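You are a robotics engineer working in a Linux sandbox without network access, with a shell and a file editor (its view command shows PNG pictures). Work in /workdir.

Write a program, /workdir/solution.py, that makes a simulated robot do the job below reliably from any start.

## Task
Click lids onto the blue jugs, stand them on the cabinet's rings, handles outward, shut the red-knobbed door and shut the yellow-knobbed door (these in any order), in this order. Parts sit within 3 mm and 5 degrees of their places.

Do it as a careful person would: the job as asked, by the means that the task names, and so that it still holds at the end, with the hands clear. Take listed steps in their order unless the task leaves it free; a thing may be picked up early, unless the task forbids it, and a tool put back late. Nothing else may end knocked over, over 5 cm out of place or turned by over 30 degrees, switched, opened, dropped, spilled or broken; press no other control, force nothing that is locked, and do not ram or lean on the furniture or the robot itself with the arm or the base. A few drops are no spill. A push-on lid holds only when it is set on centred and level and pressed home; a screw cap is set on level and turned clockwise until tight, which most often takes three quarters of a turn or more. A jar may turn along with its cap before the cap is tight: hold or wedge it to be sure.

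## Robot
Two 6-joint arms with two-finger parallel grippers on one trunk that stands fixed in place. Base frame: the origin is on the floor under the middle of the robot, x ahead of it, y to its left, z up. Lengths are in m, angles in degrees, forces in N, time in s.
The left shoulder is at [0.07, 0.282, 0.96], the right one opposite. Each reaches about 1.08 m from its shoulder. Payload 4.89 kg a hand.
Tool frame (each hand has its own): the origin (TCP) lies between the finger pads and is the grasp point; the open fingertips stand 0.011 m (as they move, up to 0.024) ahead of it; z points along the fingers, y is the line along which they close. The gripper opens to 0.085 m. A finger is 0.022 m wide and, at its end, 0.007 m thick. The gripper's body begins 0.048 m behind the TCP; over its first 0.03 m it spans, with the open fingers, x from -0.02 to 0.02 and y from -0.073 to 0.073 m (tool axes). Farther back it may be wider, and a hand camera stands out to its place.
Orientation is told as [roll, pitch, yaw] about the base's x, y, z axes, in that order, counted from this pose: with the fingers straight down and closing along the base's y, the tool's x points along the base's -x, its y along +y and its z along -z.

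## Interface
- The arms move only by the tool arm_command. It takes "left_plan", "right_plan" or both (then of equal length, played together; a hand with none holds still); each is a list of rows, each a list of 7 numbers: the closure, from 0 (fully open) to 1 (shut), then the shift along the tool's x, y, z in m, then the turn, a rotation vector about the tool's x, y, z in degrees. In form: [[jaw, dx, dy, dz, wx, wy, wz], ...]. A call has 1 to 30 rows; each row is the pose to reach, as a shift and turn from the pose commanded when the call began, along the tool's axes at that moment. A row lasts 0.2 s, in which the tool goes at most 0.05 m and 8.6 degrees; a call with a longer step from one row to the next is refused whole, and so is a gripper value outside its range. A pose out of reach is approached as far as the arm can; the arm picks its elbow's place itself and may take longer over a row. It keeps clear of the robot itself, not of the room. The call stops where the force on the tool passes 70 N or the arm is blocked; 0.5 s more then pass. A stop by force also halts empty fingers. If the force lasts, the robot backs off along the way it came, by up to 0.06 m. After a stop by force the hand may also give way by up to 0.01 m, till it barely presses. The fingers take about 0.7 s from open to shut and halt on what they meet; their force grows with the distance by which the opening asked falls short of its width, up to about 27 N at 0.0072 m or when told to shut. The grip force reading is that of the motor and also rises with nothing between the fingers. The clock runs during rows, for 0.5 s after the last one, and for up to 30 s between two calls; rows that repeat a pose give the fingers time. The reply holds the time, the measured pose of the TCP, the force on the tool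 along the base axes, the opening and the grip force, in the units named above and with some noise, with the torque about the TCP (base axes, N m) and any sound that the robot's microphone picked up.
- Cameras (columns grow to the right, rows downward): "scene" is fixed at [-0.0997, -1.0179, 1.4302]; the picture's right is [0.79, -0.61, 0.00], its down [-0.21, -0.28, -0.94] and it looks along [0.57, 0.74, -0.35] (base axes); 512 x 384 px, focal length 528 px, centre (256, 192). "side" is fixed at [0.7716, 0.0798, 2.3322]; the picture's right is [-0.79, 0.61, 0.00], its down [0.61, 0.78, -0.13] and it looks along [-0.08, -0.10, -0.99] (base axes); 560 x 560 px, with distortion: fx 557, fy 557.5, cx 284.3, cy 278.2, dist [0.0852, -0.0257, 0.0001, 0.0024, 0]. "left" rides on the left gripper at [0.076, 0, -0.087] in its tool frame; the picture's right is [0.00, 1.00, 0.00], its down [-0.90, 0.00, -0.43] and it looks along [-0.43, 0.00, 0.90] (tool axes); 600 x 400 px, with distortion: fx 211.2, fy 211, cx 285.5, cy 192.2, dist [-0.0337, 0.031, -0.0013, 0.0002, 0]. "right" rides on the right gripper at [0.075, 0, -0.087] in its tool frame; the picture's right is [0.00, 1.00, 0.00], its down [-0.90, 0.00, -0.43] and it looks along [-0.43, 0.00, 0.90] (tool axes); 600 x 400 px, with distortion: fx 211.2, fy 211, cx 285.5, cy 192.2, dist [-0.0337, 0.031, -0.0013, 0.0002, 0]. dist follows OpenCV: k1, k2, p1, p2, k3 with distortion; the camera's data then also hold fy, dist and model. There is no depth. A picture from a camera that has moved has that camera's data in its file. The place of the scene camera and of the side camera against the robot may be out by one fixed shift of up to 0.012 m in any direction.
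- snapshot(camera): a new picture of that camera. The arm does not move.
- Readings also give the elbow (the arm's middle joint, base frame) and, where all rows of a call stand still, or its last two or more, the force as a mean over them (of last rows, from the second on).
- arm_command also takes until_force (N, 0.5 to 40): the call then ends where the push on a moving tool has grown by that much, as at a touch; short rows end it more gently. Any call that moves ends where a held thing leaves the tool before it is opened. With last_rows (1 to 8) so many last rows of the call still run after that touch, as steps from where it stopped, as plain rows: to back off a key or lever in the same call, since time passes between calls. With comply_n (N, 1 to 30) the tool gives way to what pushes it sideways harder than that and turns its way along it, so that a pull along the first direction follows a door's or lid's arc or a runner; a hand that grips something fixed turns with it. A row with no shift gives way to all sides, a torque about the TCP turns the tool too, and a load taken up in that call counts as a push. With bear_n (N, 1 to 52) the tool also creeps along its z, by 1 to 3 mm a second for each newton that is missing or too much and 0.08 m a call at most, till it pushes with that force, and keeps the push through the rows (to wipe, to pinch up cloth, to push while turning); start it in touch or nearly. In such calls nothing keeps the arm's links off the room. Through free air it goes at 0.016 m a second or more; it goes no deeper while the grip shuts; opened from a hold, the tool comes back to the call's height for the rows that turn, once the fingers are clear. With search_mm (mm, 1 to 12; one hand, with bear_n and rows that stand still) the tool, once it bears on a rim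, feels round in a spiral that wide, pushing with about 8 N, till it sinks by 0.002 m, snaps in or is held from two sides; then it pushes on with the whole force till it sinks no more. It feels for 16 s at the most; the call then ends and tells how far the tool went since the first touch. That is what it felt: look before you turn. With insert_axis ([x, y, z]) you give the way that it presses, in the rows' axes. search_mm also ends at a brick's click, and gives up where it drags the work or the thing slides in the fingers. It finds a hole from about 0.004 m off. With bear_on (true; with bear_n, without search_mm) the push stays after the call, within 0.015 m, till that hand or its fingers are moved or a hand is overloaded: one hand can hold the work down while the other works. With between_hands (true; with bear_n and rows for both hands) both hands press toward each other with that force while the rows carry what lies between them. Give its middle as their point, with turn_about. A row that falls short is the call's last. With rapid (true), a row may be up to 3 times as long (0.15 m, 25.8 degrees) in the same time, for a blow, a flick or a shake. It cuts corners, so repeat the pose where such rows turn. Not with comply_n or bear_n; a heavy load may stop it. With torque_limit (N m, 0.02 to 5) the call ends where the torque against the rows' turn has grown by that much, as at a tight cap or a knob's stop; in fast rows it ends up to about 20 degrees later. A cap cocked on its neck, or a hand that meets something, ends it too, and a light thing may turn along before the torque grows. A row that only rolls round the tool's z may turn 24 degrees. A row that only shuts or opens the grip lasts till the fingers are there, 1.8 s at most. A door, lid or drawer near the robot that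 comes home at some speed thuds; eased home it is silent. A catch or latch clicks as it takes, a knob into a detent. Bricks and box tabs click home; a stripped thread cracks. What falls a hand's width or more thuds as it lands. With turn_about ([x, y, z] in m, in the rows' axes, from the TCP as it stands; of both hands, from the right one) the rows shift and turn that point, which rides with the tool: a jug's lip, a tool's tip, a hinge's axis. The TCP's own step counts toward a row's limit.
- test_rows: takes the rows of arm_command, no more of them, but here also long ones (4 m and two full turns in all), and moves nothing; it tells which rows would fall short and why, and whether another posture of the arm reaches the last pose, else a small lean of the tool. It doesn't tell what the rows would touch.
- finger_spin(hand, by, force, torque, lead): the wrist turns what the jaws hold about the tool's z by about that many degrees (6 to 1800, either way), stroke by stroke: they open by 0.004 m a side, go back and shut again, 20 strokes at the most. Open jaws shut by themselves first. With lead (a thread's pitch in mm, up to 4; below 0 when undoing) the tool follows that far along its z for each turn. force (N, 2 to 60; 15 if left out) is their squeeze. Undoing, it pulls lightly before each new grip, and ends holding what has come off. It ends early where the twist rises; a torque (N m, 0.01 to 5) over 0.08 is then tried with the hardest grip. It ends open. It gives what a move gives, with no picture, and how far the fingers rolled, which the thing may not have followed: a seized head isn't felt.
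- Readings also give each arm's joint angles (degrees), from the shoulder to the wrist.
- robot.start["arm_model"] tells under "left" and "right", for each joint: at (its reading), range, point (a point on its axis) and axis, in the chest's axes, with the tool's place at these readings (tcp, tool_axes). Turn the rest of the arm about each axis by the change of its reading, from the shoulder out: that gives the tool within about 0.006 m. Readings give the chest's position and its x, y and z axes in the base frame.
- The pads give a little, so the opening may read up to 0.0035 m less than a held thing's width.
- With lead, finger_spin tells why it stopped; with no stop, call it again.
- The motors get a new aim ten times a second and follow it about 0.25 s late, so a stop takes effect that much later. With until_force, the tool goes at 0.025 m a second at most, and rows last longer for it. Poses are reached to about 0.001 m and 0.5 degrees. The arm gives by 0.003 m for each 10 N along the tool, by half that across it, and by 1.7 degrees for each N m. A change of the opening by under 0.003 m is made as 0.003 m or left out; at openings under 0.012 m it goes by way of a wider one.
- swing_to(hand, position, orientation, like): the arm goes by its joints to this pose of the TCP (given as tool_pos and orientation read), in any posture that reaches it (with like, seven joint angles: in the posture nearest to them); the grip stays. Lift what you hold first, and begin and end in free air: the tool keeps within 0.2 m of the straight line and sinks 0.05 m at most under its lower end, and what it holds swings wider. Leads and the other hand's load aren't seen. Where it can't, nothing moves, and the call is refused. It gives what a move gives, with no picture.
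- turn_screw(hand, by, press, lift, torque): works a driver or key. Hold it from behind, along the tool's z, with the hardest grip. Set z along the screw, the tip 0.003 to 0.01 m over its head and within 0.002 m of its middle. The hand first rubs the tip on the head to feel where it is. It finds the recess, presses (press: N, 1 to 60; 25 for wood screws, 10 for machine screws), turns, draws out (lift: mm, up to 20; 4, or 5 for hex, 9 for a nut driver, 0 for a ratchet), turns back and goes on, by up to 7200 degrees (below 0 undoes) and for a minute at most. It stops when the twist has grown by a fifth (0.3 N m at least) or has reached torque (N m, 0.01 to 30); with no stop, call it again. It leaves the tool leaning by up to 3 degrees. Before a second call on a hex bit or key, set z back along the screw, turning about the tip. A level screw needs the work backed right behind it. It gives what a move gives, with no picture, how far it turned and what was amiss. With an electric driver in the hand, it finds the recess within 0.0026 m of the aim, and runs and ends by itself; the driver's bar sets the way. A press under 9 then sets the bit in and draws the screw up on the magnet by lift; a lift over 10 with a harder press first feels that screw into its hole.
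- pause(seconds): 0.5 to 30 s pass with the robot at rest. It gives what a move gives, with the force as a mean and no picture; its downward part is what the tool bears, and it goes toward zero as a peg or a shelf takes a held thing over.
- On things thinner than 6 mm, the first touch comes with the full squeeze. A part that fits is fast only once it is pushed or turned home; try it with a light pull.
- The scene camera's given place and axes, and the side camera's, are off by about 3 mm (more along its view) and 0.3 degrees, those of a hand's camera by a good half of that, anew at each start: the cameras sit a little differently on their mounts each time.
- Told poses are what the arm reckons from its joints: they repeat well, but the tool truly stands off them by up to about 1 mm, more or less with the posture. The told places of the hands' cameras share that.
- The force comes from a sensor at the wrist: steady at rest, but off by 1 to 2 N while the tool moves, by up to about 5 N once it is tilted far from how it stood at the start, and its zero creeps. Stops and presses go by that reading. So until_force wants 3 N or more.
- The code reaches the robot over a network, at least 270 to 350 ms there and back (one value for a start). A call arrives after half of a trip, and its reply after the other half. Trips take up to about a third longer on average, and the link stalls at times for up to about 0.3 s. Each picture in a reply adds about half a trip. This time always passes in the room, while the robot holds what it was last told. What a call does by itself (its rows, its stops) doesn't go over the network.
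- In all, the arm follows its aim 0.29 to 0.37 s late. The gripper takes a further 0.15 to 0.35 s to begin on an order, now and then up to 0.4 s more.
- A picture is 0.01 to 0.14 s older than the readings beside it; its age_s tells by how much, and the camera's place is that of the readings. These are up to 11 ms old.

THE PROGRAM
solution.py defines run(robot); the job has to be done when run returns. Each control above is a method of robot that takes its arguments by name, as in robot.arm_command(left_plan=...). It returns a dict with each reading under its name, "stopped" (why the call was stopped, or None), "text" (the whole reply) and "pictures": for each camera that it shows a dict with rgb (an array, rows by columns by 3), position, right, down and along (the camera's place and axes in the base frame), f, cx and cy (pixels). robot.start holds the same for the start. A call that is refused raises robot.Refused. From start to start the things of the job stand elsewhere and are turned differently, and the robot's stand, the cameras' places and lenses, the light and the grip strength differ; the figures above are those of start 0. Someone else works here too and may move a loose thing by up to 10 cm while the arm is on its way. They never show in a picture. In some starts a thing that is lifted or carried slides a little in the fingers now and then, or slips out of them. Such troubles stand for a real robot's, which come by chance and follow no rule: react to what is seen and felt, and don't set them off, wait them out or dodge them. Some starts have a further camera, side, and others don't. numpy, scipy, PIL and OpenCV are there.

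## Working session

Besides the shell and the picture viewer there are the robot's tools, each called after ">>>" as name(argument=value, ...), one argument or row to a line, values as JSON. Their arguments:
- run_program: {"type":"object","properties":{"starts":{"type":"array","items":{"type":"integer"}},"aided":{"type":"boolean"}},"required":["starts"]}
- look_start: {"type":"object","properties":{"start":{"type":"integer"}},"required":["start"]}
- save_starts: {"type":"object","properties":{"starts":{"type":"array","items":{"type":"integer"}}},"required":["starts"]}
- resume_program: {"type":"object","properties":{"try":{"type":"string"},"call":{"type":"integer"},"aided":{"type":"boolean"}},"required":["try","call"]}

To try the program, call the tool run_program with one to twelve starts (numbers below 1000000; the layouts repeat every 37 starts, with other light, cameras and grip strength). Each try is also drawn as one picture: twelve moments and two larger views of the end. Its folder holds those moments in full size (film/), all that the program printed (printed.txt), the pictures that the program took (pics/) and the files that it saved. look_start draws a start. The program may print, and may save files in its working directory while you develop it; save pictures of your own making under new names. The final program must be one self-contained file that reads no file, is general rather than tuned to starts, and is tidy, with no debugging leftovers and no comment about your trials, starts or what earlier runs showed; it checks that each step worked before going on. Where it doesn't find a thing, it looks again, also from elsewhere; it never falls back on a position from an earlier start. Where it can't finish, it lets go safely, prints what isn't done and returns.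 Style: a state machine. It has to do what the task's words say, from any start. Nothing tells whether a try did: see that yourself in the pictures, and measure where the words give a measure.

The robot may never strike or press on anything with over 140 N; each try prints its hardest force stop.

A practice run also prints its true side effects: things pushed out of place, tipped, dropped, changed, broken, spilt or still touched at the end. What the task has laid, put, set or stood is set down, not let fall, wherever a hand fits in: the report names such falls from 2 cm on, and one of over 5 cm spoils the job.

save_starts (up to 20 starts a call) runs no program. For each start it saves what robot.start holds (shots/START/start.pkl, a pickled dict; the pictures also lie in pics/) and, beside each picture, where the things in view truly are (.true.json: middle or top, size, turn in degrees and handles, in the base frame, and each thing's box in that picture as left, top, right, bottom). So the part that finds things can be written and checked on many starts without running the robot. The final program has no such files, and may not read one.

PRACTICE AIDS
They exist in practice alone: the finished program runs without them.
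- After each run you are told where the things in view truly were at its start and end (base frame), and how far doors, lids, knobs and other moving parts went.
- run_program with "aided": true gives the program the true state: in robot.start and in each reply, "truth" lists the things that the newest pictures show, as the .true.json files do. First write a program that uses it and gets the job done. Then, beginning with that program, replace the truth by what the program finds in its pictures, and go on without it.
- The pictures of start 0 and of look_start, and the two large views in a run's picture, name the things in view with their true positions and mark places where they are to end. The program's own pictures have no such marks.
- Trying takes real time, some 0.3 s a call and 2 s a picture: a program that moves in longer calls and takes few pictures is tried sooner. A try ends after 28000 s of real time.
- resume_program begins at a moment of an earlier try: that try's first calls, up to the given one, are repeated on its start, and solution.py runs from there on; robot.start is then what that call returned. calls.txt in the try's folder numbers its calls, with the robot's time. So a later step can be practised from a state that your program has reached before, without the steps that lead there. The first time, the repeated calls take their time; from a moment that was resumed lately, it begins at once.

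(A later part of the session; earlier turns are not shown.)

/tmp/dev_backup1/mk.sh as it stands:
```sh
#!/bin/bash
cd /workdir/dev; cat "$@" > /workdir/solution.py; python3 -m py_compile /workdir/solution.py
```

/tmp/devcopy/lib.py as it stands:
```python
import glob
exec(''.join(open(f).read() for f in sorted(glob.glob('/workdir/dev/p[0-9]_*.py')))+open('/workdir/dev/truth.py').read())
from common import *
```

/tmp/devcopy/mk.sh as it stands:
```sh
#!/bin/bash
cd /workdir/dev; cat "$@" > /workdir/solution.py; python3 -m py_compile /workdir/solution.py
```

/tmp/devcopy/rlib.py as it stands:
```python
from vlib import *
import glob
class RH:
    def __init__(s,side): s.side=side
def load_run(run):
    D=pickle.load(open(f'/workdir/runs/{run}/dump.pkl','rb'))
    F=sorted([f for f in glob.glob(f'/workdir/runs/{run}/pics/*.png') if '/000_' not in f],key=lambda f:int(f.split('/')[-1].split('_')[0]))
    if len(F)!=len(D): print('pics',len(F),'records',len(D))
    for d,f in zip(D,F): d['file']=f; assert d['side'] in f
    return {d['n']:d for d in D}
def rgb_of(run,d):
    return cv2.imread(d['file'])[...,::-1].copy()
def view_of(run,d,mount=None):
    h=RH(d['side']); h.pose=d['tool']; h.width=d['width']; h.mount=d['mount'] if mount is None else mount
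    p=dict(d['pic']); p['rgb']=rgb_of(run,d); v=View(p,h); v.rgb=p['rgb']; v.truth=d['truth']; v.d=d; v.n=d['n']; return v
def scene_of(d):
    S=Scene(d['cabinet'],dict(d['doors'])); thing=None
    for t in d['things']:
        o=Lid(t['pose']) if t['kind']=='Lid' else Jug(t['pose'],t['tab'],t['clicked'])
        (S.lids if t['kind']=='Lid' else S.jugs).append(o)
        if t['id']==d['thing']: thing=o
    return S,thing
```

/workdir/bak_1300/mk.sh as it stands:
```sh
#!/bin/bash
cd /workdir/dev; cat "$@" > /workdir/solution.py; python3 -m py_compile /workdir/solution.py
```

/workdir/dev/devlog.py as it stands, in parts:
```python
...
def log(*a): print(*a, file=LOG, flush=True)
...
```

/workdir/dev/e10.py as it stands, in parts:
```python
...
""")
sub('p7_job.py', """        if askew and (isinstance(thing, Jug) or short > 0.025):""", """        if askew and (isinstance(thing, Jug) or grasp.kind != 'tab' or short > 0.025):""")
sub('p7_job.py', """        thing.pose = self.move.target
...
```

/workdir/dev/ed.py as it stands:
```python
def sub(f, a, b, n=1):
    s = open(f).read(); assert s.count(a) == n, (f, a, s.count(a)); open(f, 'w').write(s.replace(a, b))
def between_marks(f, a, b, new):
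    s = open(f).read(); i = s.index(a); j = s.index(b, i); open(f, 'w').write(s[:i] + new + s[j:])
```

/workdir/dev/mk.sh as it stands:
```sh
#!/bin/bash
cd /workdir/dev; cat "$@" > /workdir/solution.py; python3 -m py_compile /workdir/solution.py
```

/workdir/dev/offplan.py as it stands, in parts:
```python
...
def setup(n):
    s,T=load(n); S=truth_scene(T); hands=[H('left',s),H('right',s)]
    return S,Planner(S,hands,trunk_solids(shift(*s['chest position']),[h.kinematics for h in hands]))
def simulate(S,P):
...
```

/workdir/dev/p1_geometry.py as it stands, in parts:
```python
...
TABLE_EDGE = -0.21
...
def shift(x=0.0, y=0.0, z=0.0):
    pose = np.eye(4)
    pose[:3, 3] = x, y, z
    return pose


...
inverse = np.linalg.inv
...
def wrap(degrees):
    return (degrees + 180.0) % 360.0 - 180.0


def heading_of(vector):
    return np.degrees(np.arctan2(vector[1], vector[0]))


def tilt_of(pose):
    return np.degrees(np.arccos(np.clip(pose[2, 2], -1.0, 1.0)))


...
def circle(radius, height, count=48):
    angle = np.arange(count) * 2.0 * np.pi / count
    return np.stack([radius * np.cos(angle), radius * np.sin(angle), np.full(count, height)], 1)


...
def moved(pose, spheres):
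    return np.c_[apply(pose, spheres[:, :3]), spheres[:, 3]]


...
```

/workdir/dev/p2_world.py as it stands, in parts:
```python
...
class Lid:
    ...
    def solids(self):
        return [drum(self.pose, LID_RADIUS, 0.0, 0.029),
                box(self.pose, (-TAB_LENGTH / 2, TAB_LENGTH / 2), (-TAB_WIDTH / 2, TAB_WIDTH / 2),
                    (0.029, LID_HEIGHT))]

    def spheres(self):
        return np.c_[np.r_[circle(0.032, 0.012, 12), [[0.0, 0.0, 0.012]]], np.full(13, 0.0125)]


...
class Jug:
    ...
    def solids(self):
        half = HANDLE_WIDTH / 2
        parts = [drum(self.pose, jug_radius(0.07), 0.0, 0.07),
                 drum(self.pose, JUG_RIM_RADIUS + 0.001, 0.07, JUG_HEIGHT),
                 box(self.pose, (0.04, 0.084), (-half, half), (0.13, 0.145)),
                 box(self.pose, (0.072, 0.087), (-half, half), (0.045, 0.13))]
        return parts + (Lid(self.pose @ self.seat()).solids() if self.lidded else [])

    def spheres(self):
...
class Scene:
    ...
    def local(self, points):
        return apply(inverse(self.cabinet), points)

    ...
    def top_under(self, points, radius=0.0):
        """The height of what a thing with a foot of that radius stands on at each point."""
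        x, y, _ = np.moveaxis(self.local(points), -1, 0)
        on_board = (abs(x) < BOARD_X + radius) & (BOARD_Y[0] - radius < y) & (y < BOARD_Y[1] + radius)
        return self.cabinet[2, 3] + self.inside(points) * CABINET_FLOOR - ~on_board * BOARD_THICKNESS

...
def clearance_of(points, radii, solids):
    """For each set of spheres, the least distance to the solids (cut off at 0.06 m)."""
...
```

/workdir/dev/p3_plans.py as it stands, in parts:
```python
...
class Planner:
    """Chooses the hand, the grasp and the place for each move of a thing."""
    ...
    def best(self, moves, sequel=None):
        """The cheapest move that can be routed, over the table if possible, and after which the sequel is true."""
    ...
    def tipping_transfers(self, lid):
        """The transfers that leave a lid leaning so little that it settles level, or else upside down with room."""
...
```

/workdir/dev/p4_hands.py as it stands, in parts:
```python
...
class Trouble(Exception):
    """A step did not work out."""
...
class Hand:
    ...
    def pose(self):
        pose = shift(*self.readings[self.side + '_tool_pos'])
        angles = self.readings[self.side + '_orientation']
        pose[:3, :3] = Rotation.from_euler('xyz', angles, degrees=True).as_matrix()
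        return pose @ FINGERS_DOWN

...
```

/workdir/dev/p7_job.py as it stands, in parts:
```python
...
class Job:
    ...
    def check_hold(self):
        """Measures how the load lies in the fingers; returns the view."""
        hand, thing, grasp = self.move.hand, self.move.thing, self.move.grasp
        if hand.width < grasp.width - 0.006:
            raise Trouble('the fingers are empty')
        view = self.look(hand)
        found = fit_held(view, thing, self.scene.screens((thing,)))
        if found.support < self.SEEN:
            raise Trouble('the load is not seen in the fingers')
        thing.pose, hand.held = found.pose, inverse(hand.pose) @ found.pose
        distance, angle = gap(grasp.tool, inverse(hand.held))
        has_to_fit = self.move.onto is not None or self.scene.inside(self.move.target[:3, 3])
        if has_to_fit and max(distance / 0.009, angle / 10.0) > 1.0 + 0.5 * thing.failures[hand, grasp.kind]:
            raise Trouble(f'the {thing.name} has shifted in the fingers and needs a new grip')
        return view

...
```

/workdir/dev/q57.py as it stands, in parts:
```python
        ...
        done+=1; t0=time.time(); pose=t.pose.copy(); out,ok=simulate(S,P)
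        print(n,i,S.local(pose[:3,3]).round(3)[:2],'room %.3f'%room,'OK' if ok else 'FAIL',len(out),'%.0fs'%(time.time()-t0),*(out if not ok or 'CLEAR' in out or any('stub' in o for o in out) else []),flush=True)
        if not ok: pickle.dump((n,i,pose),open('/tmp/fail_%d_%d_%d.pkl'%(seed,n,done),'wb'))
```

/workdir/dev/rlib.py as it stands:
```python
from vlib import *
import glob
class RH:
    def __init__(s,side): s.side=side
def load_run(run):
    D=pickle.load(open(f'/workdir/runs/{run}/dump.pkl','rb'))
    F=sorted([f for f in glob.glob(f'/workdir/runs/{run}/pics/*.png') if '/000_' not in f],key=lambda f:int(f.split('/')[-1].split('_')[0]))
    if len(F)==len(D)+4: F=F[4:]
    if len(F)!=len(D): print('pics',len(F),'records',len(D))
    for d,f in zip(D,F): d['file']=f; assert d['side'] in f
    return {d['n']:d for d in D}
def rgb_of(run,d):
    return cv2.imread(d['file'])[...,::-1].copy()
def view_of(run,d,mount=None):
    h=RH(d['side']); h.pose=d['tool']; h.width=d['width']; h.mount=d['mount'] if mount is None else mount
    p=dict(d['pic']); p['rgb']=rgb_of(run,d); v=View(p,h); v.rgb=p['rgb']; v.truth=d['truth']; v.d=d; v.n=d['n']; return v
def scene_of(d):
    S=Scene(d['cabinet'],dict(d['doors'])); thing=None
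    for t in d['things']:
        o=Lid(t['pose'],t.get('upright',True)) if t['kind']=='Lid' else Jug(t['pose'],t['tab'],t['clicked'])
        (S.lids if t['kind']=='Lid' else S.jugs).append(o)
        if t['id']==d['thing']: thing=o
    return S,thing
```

```bash
cd /workdir/dev; cat pics.py; python3 pics.py 035_start323 169,172
```

```text
from rlib import *
run=sys.argv[1]; D=load_run(run); ims=[]
for n in map(int,sys.argv[2].split(',')):
    d=D[n]; im=bright(rgb_of(run,d)).copy(); cv2.putText(im,f"{n} {d['state']}",(5,18),0,0.6,(255,255,0),1)
    if len(sys.argv)>3:
        v=view_of(run,d); S,th=scene_of(d)
        for t in S.jugs+S.lids:
            if (inverse(v.camera)@t.pose)[2,3]>0.03:
                p,_,_=shape_of(t).outline(v,t.pose); w=apply(t.pose,p); dots(im,v.project(w)[v.sees(w,S.screens((t,)))][::2])
    ims.append(im)
montage(ims,3 if len(ims)>4 else 2)
```

View /workdir/dev/t.png

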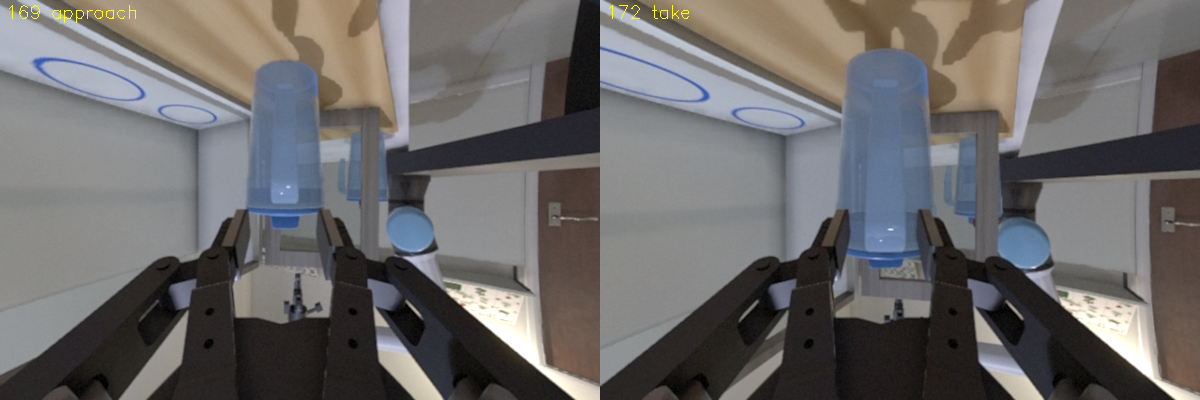

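```bash
cd /workdir/dev
cat > hook2.py <<'E'

# ---- DEV: force stub pinches on upright lids
_next = Planner.next_move; FORCED = []
def next_move(s):
    wants = [(90, 28), (60, 15), (30, 28), (90, 40), (120, 40), (90, 15)]
    k = len(FORCED)
    if k >= 3: raise SystemExit
    az, lean = wants[k + 3 * int(abs(heading_of(s.scene.cabinet[:3, 0])) > 60)]
    FORCED.append(1)
    for lid in sorted(s.scene.lids, key=lambda l: abs(s.scene.local(l.middle)[0] - 0.12 * (k - 1))):
        M = [m for m in s.tipping_transfers(lid) if tilt_of(m.target) < 1 and abs(180 - tilt_of(m.grasp.tool) - lean) < 1
             and abs(wrap(2 * (heading_of(m.grasp.tool[:3, 1]) - 90 - az))) < 2]
        m = s.best(M)
        if m: log('FORCED stub', az, lean); return m
Planner.next_move = next_move
_run = run
def run(robot):
    try: _run(robot)
    except SystemExit: pass
E
./mk.sh p[1-7]_*.py devlog.py hook2.py
```

```text
(no output)
```

>>> run_program(
  starts=[401,404],
  aided=true,
)

```text
start 401: the program ran to its end; ended at 433 s after 162 calls; force stops 0; side effects: none; picture: runs/036_start401/film.png
truly, at the start (base frame, m): small blue jug middle [0.522, 0.435, 0.796], turned 36.0 degrees; small blue jug middle [0.414, 0.251, 0.796], turned 92.0 degrees; small blue jug middle [1.044, -0.184, 0.796], turned 166.0 degrees; blue lid middle [0.574, 0.093, 0.745], turned -75.0 degrees; blue lid middle [0.663, 0.005, 0.745], turned -35.0 degrees; blue lid middle [0.751, -0.083, 0.745], turned 5.0 degrees; red-knobbed door middle [0.526, 0.186, 0.851], turned to 112.0 degrees (shut 0.0, open 120.0); yellow-knobbed door middle [0.843, -0.131, 0.851], turned to 112.0 degrees (shut 0.0, open 120.0)
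truly, at the end (base frame, m): small blue jug middle [0.522, 0.435, 0.796], turned 36.0 degrees; small blue jug middle [0.414, 0.251, 0.796], turned 91.0 degrees; small blue jug middle [1.044, -0.184, 0.796], turned 166.0 degrees; blue lid middle [0.574, 0.093, 0.745], turned -75.0 degrees; blue lid middle [0.686, 0.027, 0.745], turned -47.0 degrees; blue lid middle [0.763, -0.053, 0.745], turned 75.0 degrees; red-knobbed door middle [0.526, 0.186, 0.851], turned to 112.0 degrees (shut 0.0, open 120.0); yellow-knobbed door middle [0.843, -0.131, 0.851], turned to 112.0 degrees (shut 0.0, open 120.0); left glass door middle [1.272, -0.622, 1.255], turned to 0.0 degrees (shut 0.0, open 95.0)
truly, parts that move: red-knobbed door turns from 0 (shut) to 120 (open) degrees: 112 at the start, 112 to 112 on the way, 112 at the end; yellow-knobbed door turns from 0 (shut) to 120 (open) degrees: 112 at the start, 112 to 112 on the way, 112 at the end; left glass door turns from 0 (shut) to 95 (open) degrees: 0 at the start, 0 to 0 on the way, 0 at the end; teal gift box left front ear turns from 90 (shut) to 0 (open) degrees: 0 at the start, 0 to 0 on the way, 0 at the end; teal gift box front wall turns from 90 (shut) to 0 (open) degrees: 0 at the start, 0 to 0 on the way, 0 at the end; teal gift box left outer wall turns from 90 (shut) to 0 (open) degrees: 0 at the start, 0 to 0 on the way, 0 at the end; teal gift box left wall top turns from 90 (shut) to 0 (open) degrees: 0 at the start, 0 to 0 on the way, 0 at the end; teal gift box left inner wall turns from 90 (shut) to 0 (open) degrees: 0 at the start, 0 to 0 on the way, 0 at the end
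take: the load is not seen in the fingers

start 404: the program ran to its end; ended at 469 s after 164 calls; force stops 0; side effects: none; picture: runs/036_start404/film.png
truly, at the start (base frame, m): small blue jug middle [0.889, 0.208, 0.796], turned -58.0 degrees; small blue jug middle [0.778, 0.481, 0.744], turned 163.0 degrees; small blue jug middle [0.796, -0.417, 0.796], turned 152.0 degrees; blue lid middle [0.672, 0.06, 0.745], turned -120.0 degrees; blue lid middle [0.672, -0.065, 0.745], turned -80.0 degrees; blue lid middle [0.635, -0.196, 0.745], turned 100.0 degrees; red-knobbed door middle [0.703, 0.159, 0.851], turned to 112.0 degrees (shut 0.0, open 120.0); yellow-knobbed door middle [0.703, -0.289, 0.851], turned to 112.0 degrees (shut 0.0, open 120.0); jug cabinet middle [0.866, -0.065, 0.849], turned -90.0 degrees
truly, at the end (base frame, m): small blue jug middle [0.889, 0.208, 0.796], turned -58.0 degrees; small blue jug middle [0.778, 0.481, 0.744], turned 163.0 degrees; small blue jug middle [0.796, -0.417, 0.796], turned 152.0 degrees; blue lid middle [0.672, 0.06, 0.745], turned -120.0 degrees; blue lid middle [0.683, -0.077, 0.745], turned -136.0 degrees; blue lid middle [0.636, -0.196, 0.745], turned 100.0 degrees; red-knobbed door middle [0.703, 0.159, 0.851], turned to 112.0 degrees (shut 0.0, open 120.0); yellow-knobbed door middle [0.703, -0.289, 0.851], turned to 112.0 degrees (shut 0.0, open 120.0); left glass door middle [0.659, -0.94, 1.255], turned to 0.0 degrees (shut 0.0, open 95.0)
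truly, parts that move: red-knobbed door turns from 0 (shut) to 120 (open) degrees: 112 at the start, 112 to 112 on the way, 112 at the end; yellow-knobbed door turns from 0 (shut) to 120 (open) degrees: 112 at the start, 112 to 112 on the way, 112 at the end; left glass door turns from 0 (shut) to 95 (open) degrees: 0 at the start, 0 to 0 on the way, 0 at the end; teal gift box left front ear turns from 90 (shut) to 0 (open) degrees: 0 at the start, 0 to 0 on the way, 0 at the end; teal gift box front wall turns from 90 (shut) to 0 (open) degrees: 0 at the start, 0 to 0 on the way, 0 at the end; teal gift box left outer wall turns from 90 (shut) to 0 (open) degrees: 0 at the start, 0 to 0 on the way, 0 at the end; teal gift box left wall top turns from 90 (shut) to 0 (open) degrees: 0 at the start, 0 to 0 on the way, 0 at the end; teal gift box left inner wall turns from 90 (shut) to 0 (open) degrees: 0 at the start, 0 to 0 on the way, 0 at the end
take: the load is not seen in the fingers
take: the load is not seen in the fingers
take: the load is not seen in the fingers
```

```bash
cd /workdir/dev; for r in 401 404; do grep -v "door\|stock\|     Jug\|     Lid\|cabinet seen" /workdir/runs/036_start$r/log.txt | cut -c1-170; done
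```

```text
 find_cabinet #0 t=0 real=0 
 survey #8 t=18 real=12 
 choose #39 t=91 real=97 
FORCED stub 90 28
APPROACH #39 t=91 real=100 right Lid stub 28>28 (-0.13,-0.12)>(-0.11,-0.09)  c3.1
    locate #43 Lid n1 sup 0.98/0.98 cnt 90 moved [ 0.3 -1.3  0. ] 0.0deg err [ 0.  -0.5 -0.8]  dyaw -0 tilt 0/0
    locate #45 Lid n2 sup 0.77/0.82 cnt 156 moved [-0.2  0.5  0. ] 0.0deg err [-0.2 -0.  -0.8]  dyaw -0 tilt 0/0
 take #46 t=136 real=118 
    locate #48 Lid n1 sup 0.62/0.61 cnt 184 moved [-0.8  1.1  0. ] 0.0deg err [-1.   1.1 -0.8]  dyaw -0 tilt 0/0
    held #51 Lid sup 0.25 cnt 184 w 0.0287 Fz -0.8 moved [0.9 0.8 2.1] 0.2deg err [0.6 0.7 1.4]  dyaw -0 tilt 0/0
TROUBLE take the load is not seen in the fingers
 recover #51 t=144 real=124 
      #54 r stop='touch' F=[-0.2  1.3  1.7] w=0.0287 [] 
    feel left 7.1
    lowered to 0.1
 survey #58 t=164 real=135 
 choose #77 t=202 real=184 
FORCED stub 60 15
APPROACH #77 t=202 real=187 right Lid stub 15>15 (0.00,-0.12)>(0.00,-0.08)  c3.4
    locate #81 Lid n1 sup 0.98/0.98 cnt 94 moved [ 0.8 -0.1  0. ] 0.0deg err [-0.3 -0.5 -0.8]  dyaw 2 tilt 0/0
    locate #84 Lid n2 sup 0.84/0.86 cnt 155 moved [-0.5  0.3  0. ] 0.0deg err [-0.9 -0.2 -0.8]  dyaw 2 tilt 0/0
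 take #85 t=246 real=207 
    locate #87 Lid n1 sup 0.74/0.74 cnt 173 moved [-0.6  0.7  0. ] 0.0deg err [-1.4  0.5 -0.8]  dyaw 2 tilt 0/0
    held #90 Lid sup 0.70 cnt 173 w 0.0339 Fz -0.7 moved [-1.3  0.2 -0.4] 0.1deg err [-0.6 -0.  -1.1]  dyaw 2 tilt 0/0
 carry #90 t=255 real=215 
    held #92 Lid sup 0.74 cnt 174 w 0.0339 Fz -1.1 moved [-0.3 -0.2 -0.3] 0.2deg err [-0.7  0.8 -1.6]  dyaw 2 tilt 0/0
 set_down #92 t=257 real=217 
      #95 r stop='touch' F=[-0.4  1.3  0.4] w=0.0339 [] 
    feel left 6.1
    lowered to -0.9
 recover #97 t=269 real=224 
 survey #99 t=277 real=228 
 choose #118 t=315 real=277 
FORCED stub 30 28
APPROACH #118 t=315 real=279 right Lid stub 28>28 (0.13,-0.12)>(0.11,-0.08)  c3.6
    locate #123 Lid n1 sup 0.97/0.97 cnt 90 moved [-0.5  1.6  0. ] 0.0deg err [-0.8  1.  -0.8]  dyaw -2 tilt 0/0
    locate #125 Lid n2 sup 0.72/0.70 cnt 156 moved [ 0.4 -0.6  0. ] 0.0deg err [-0.4  0.4 -0.8]  dyaw -2 tilt 0/0
 take #126 t=357 real=297 
    locate #128 Lid n1 sup 0.68/0.68 cnt 183 moved [ 0.3 -0.8  0. ] 0.0deg err [-0.  -0.4 -0.8]  dyaw -2 tilt 0/0
    held #131 Lid sup 0.74 cnt 181 w 0.0119 Fz -0.5 moved [ 1.4 -2.1 -0. ] 0.1deg err [-0.3  0.1 -0.5]  dyaw -30 tilt 0/0
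 carry #131 t=365 real=304 
    held #133 Lid sup 0.72 cnt 180 w 0.0119 Fz 0.4 moved [ 0.1 -0.2 -0.3] 0.1deg err [-0.6  0.4 -1. ]  dyaw -29 tilt 0/0
 set_down #133 t=369 real=307 
      #137 r stop='touch' F=[0.2 0.3 1.8] w=0.0119 [] 
    feel left 6.7
    lowered to -0.2
 recover #139 t=382 real=316 
 survey #142 t=392 real=320 
 choose #162 t=432 real=372 
 find_cabinet #0 t=0 real=0 
 survey #8 t=18 real=12 
 choose #46 t=128 real=131 
FORCED stub 90 40
APPROACH #46 t=128 real=134 left Lid stub 40>40 (-0.13,-0.12)>(-0.11,-0.09)  c3.1
    locate #50 Lid n1 sup 0.99/0.99 cnt 93 moved [1.1 0.2 0. ] 0.0deg err [0.8 0.5 1.1]  dyaw -0 tilt 0/0
    locate #52 Lid n2 sup 0.93/0.98 cnt 98 moved [-0.4 -0.7  0. ] 0.0deg err [ 0.4 -0.2  1.1]  dyaw -0 tilt 0/0
 take #53 t=172 real=151 
    locate #55 Lid n1 sup 0.99/0.99 cnt 52 moved [-0.3 -0.3  0. ] 0.0deg err [ 0.  -0.5  1.1]  dyaw -0 tilt 0/0
    held #58 Lid sup 0.26 cnt 76 w 0.0289 Fz -0.7 moved [-0.3 -0.2 -0.2] 0.0deg err [ 0.  -0.7  0.9]  dyaw -0 tilt 0/0
TROUBLE take the load is not seen in the fingers
 recover #58 t=180 real=158 
      #61 l stop='touch' F=[-1.8  0.   0.6] w=0.0289 [] 
    feel left 6.9
    lowered to -0.1
 survey #65 t=201 real=168 
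 choose #83 t=238 real=216 
FORCED stub 120 40
APPROACH #83 t=238 real=219 right Lid stub 40>40 (-0.00,-0.12)>(-0.00,-0.09)  c3.4
    locate #88 Lid n1 sup 0.98/0.98 cnt 97 moved [-0.  -0.7  0. ] 0.0deg err [-1.3 -0.6  1.1]  dyaw 2 tilt 0/0
    locate #90 Lid n2 sup 0.72/0.62 cnt 159 moved [0.3 0.1 0. ] 0.0deg err [-1.1 -0.5  1.1]  dyaw 2 tilt 0/0
 take #91 t=284 real=241 
    locate #93 Lid n1 sup 0.75/0.75 cnt 197 moved [ 0.5 -0.1  0. ] 0.0deg err [-0.6 -0.6  1.1]  dyaw 2 tilt 0/0
    held #96 Lid sup 0.20 cnt 195 w 0.0120 Fz 0.0 moved [-0.8  0.9 -2.4] 0.0deg err [-13.9  12.7  -3.1]  dyaw 58 tilt 1/0
TROUBLE take the load is not seen in the fingers
 recover #96 t=292 real=248 
      #100 r stop='touch' F=[-0.4 -1.3  0.7] w=0.0120 [] 
    feel left 5.7
    lowered to -1.4
 survey #105 t=314 real=260 
 choose #123 t=351 real=305 
FORCED stub 90 15
APPROACH #123 t=351 real=309 left Lid stub 15>15 (0.13,-0.15)>(-0.37,-0.12)  c4.0
    locate #129 Lid n1 sup 0.95/0.95 cnt 95 moved [1.5 0.6 0. ] 0.0deg err [0.3 0.6 1.1]  dyaw 2 tilt 0/0
    locate #131 Lid n2 sup 0.85/0.82 cnt 155 moved [ 0.  -0.2  0. ] 0.0deg err [0.3 0.5 1.1]  dyaw 2 tilt 0/0
 take #132 t=400 real=331 
    locate #134 Lid n1 sup 0.71/0.71 cnt 173 moved [-0.1 -0.1  0. ] 0.0deg err [0.2 0.4 1.1]  dyaw 2 tilt 0/0
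    held #137 Lid sup 0.30 cnt 174 w 0.0283 Fz -0.6 moved [ 0.6 -0.2  0.1] 0.0deg err [ 0.8 -0.2  1.2]  dyaw 2 tilt 0/0
TROUBLE take the load is not seen in the fingers
 recover #137 t=408 real=339 
      #142 l stop='touch' F=[0.4 0.5 0.7] w=0.0279 [] 
    feel left 7.1
    lowered to 0.1
 survey #146 t=432 real=353 
 choose #164 t=468 real=399 
```

```bash
cd /workdir/dev; python3 pics.py 036_start401 48,51,87,90 o; cp t.png t1.png; python3 pics.py 036_start404 55,58,93,96,134,137 o
```

```text
(no output)
```

View /workdir/dev/t1.png

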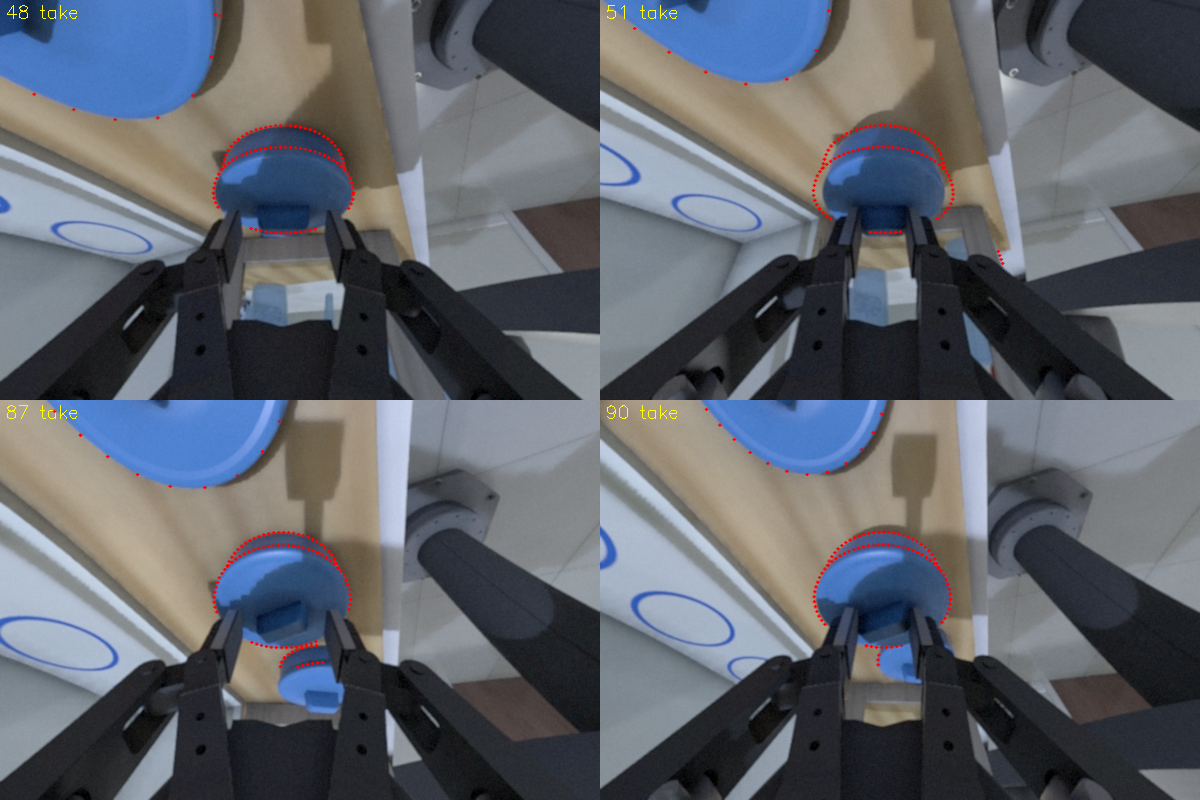

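View /workdir/dev/t.png

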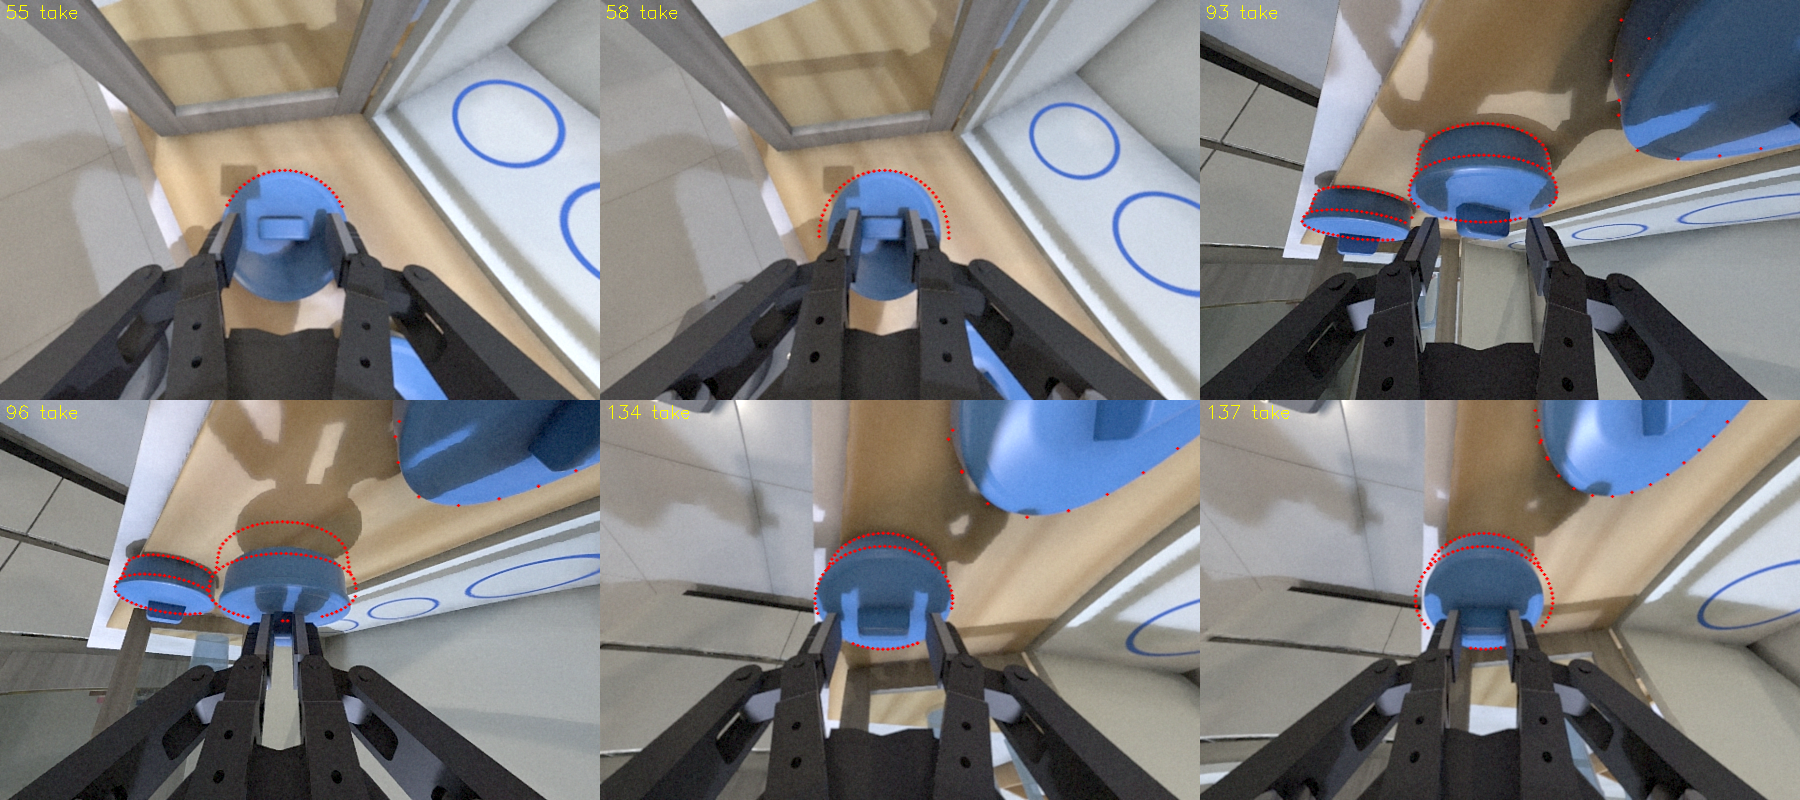

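```bash
cd /workdir/dev; python3 - <<'E'
from ed import *
sub('p7_job.py','''        if found.support < self.SEEN:
            raise Trouble('the load is not seen in the fingers')
        thing.pose, hand.held = found.pose, inverse(hand.pose) @ found.pose
''','''        if found.support >= self.SEEN:
            thing.pose, hand.held = found.pose, inverse(hand.pose) @ found.pose
        elif grasp.kind != 'stub':  # pinched at the ends of its tab, a lid is squeezed out of its shape
            raise Trouble('the load is not seen in the fingers')
''')
E
./mk.sh p[1-7]_*.py devlog.py hook2.py
```

```text
(no output)
```

>>> run_program(
  starts=[401,404],
  aided=true,
)

```text
start 401: the program ran to its end; ended at 416 s after 157 calls; force stops 0; side effects: none; picture: runs/037_start401/film.png
truly, at the start (base frame, m): small blue jug middle [0.522, 0.435, 0.796], turned 36.0 degrees; small blue jug middle [0.414, 0.251, 0.796], turned 92.0 degrees; small blue jug middle [1.044, -0.184, 0.796], turned 166.0 degrees; blue lid middle [0.574, 0.093, 0.745], turned -75.0 degrees; blue lid middle [0.663, 0.005, 0.745], turned -35.0 degrees; blue lid middle [0.751, -0.083, 0.745], turned 5.0 degrees; red-knobbed door middle [0.526, 0.186, 0.851], turned to 112.0 degrees (shut 0.0, open 120.0); yellow-knobbed door middle [0.843, -0.131, 0.851], turned to 112.0 degrees (shut 0.0, open 120.0)
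truly, at the end (base frame, m): small blue jug middle [0.522, 0.435, 0.796], turned 36.0 degrees; small blue jug middle [0.414, 0.251, 0.796], turned 91.0 degrees; small blue jug middle [1.044, -0.184, 0.796], turned 166.0 degrees; blue lid middle [0.606, 0.107, 0.745], turned -75.0 degrees; blue lid middle [0.685, 0.027, 0.745], turned -47.0 degrees; blue lid middle [0.764, -0.052, 0.745], turned 75.0 degrees; red-knobbed door middle [0.526, 0.186, 0.851], turned to 112.0 degrees (shut 0.0, open 120.0); yellow-knobbed door middle [0.843, -0.131, 0.851], turned to 112.0 degrees (shut 0.0, open 120.0); left glass door middle [1.272, -0.622, 1.255], turned to 0.0 degrees (shut 0.0, open 95.0)
truly, parts that move: red-knobbed door turns from 0 (shut) to 120 (open) degrees: 112 at the start, 112 to 112 on the way, 112 at the end; yellow-knobbed door turns from 0 (shut) to 120 (open) degrees: 112 at the start, 112 to 112 on the way, 112 at the end; left glass door turns from 0 (shut) to 95 (open) degrees: 0 at the start, 0 to 0 on the way, 0 at the end; teal gift box left front ear turns from 90 (shut) to 0 (open) degrees: 0 at the start, 0 to 0 on the way, 0 at the end; teal gift box front wall turns from 90 (shut) to 0 (open) degrees: 0 at the start, 0 to 0 on the way, 0 at the end; teal gift box left outer wall turns from 90 (shut) to 0 (open) degrees: 0 at the start, 0 to 0 on the way, 0 at the end; teal gift box left wall top turns from 90 (shut) to 0 (open) degrees: 0 at the start, 0 to 0 on the way, 0 at the end; teal gift box left inner wall turns from 90 (shut) to 0 (open) degrees: 0 at the start, 0 to 0 on the way, 0 at the end

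start 404: the program ran to its end; ended at 462 s after 166 calls; force stops 0; side effects: none; picture: runs/037_start404/film.png
truly, at the start (base frame, m): small blue jug middle [0.889, 0.208, 0.796], turned -58.0 degrees; small blue jug middle [0.778, 0.481, 0.744], turned 163.0 degrees; small blue jug middle [0.796, -0.417, 0.796], turned 152.0 degrees; blue lid middle [0.672, 0.06, 0.745], turned -120.0 degrees; blue lid middle [0.672, -0.065, 0.745], turned -80.0 degrees; blue lid middle [0.635, -0.196, 0.745], turned 100.0 degrees; red-knobbed door middle [0.703, 0.159, 0.851], turned to 112.0 degrees (shut 0.0, open 120.0); yellow-knobbed door middle [0.703, -0.289, 0.851], turned to 112.0 degrees (shut 0.0, open 120.0); jug cabinet middle [0.866, -0.065, 0.849], turned -90.0 degrees
truly, at the end (base frame, m): small blue jug middle [0.889, 0.208, 0.796], turned -58.0 degrees; small blue jug middle [0.778, 0.481, 0.744], turned 163.0 degrees; small blue jug middle [0.796, -0.417, 0.796], turned 152.0 degrees; blue lid middle [0.702, 0.048, 0.745], turned -120.0 degrees; blue lid middle [0.703, -0.065, 0.745], turned -59.0 degrees; blue lid middle [0.698, -0.179, 0.745], turned 88.0 degrees; red-knobbed door middle [0.703, 0.159, 0.851], turned to 112.0 degrees (shut 0.0, open 120.0); yellow-knobbed door middle [0.703, -0.289, 0.851], turned to 112.0 degrees (shut 0.0, open 120.0); left glass door middle [0.659, -0.94, 1.255], turned to 0.0 degrees (shut 0.0, open 95.0)
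truly, parts that move: red-knobbed door turns from 0 (shut) to 120 (open) degrees: 112 at the start, 112 to 112 on the way, 112 at the end; yellow-knobbed door turns from 0 (shut) to 120 (open) degrees: 112 at the start, 112 to 112 on the way, 112 at the end; left glass door turns from 0 (shut) to 95 (open) degrees: 0 at the start, 0 to 0 on the way, 0 at the end; teal gift box left front ear turns from 90 (shut) to 0 (open) degrees: 0 at the start, 0 to 0 on the way, 0 at the end; teal gift box front wall turns from 90 (shut) to 0 (open) degrees: 0 at the start, 0 to 0 on the way, 0 at the end; teal gift box left outer wall turns from 90 (shut) to 0 (open) degrees: 0 at the start, 0 to 0 on the way, 0 at the end; teal gift box left wall top turns from 90 (shut) to 0 (open) degrees: 0 at the start, 0 to 0 on the way, 0 at the end; teal gift box left inner wall turns from 90 (shut) to 0 (open) degrees: 0 at the start, 0 to 0 on the way, 0 at the end
```

```bash
cd /workdir/dev; cat > q58.py <<'E'
# displacement of the approached thing in the later part of the job
from offplan import *
import pickle,copy
seed=int(sys.argv[2]); K=int(sys.argv[3])
for n in range(int(sys.argv[1]),37,2):
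    rng=np.random.default_rng(1000*seed+n); S,P=setup(n); snaps=[]
    nm=P.next_move
    def spy():
        m=nm()
        if m is not None and isinstance(m.thing,Jug): snaps.append((copy.deepcopy(S),S.jugs.index(m.thing)))
        return m
    P.next_move=spy; simulate(S,P); done=0
    for attempt in range(300):
        if done>=K: break
        S0,i=snaps[rng.integers(len(snaps))]; S=copy.deepcopy(S0); Q=Planner(S,P.hands,P.trunk); t=S.jugs[i]; p0=t.pose
        a=rng.uniform(0,2*np.pi); r=rng.uniform(0.05,0.10); p=p0[:3,3]+[r*np.cos(a),r*np.sin(a),0]
        t.pose=shift(r*np.cos(a),r*np.sin(a),0)@p0
        tops=S.top_under(t.middle+circle(0.03,0,8))
        if np.ptp(tops)>0 or S.local(t.middle)[1]<TABLE_EDGE+0.03: continue
        t.pose=shift(z=tops[0]-S.top_under(p0[:3,3]+t.middle-t.pose[:3,3]))@t.pose
        sp=moved(t.pose,t.spheres()); room=clearance_of(sp[None,:,:3],sp[:,3],[s for s in S.solids((t,)) if not s.support])[0]
        if not 0.002<room<0.025: continue
        done+=1; t0=time.time(); pose=t.pose.copy(); keep=copy.deepcopy(S); out,ok=simulate(S,Q)
        print(n,i,S.local(pose[:3,3]).round(3)[:2],round(heading_of((inverse(S.cabinet)@pose)[:3,0])),'lidded' if t.lidded else '','room %.3f'%room,'OK' if ok else 'FAIL',len(out),'%.0fs'%(time.time()-t0),*(out[:6] if not ok or 'CLEAR' in out else []),flush=True)
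        if not ok: pickle.dump((n,i,[(j.pose,j.tab,j.clicked,j.placed) for j in keep.jugs],[l.pose for l in keep.lids]),open('/tmp/fail2_%d_%d_%d.pkl'%(seed,n,done),'wb'))
E
export OMP_NUM_THREADS=1; (python3 q58.py 0 1 3 > /tmp/a0.txt 2>&1 & python3 q58.py 1 1 3 > /tmp/a1.txt 2>&1; wait); cat /tmp/a0.txt /tmp/a1.txt | grep -c OK; cat /tmp/a0.txt /tmp/a1.txt | grep "FAIL\|CLEAR\|Error"
```

```text
Still running in the background as job /tmp/bash_jobs.1000/f5e86d3123f5 (pid 13134).
```

```bash
cat /tmp/bash_jobs.1000/f5e86d3123f5/stdout
```

```text
111
8 2 [ 0.31  -0.098] -90 lidded room 0.003 OK 7 6s CLEAR r-shelve65>65(0.30,-0.06) DOOR yellow 85 CLEAR r-shelve65>65(0.30,-0.06) DOOR yellow 85
16 0 [-0.351  0.095] -13 lidded room 0.013 OK 10 24s l-LID0 CLEAR l-tab0>0(-0.37,0.01) l-rim86>0(-0.56,0.01) l-LID0 r-tab0>0(0.11,-0.08)
15 2 [ 0.286 -0.048] -90 lidded room 0.004 OK 6 7s l-tab0>0(-0.11,-0.08) r-RING65 CLEAR r-handle10>10(0.30,-0.06) DOOR yellow 85 r-RING65
15 2 [ 0.298 -0.057] -90 lidded room 0.011 OK 6 7s l-tab0>0(-0.11,-0.08) r-RING65 CLEAR r-shelve65>65(0.30,-0.06) DOOR yellow 85 r-RING65
```

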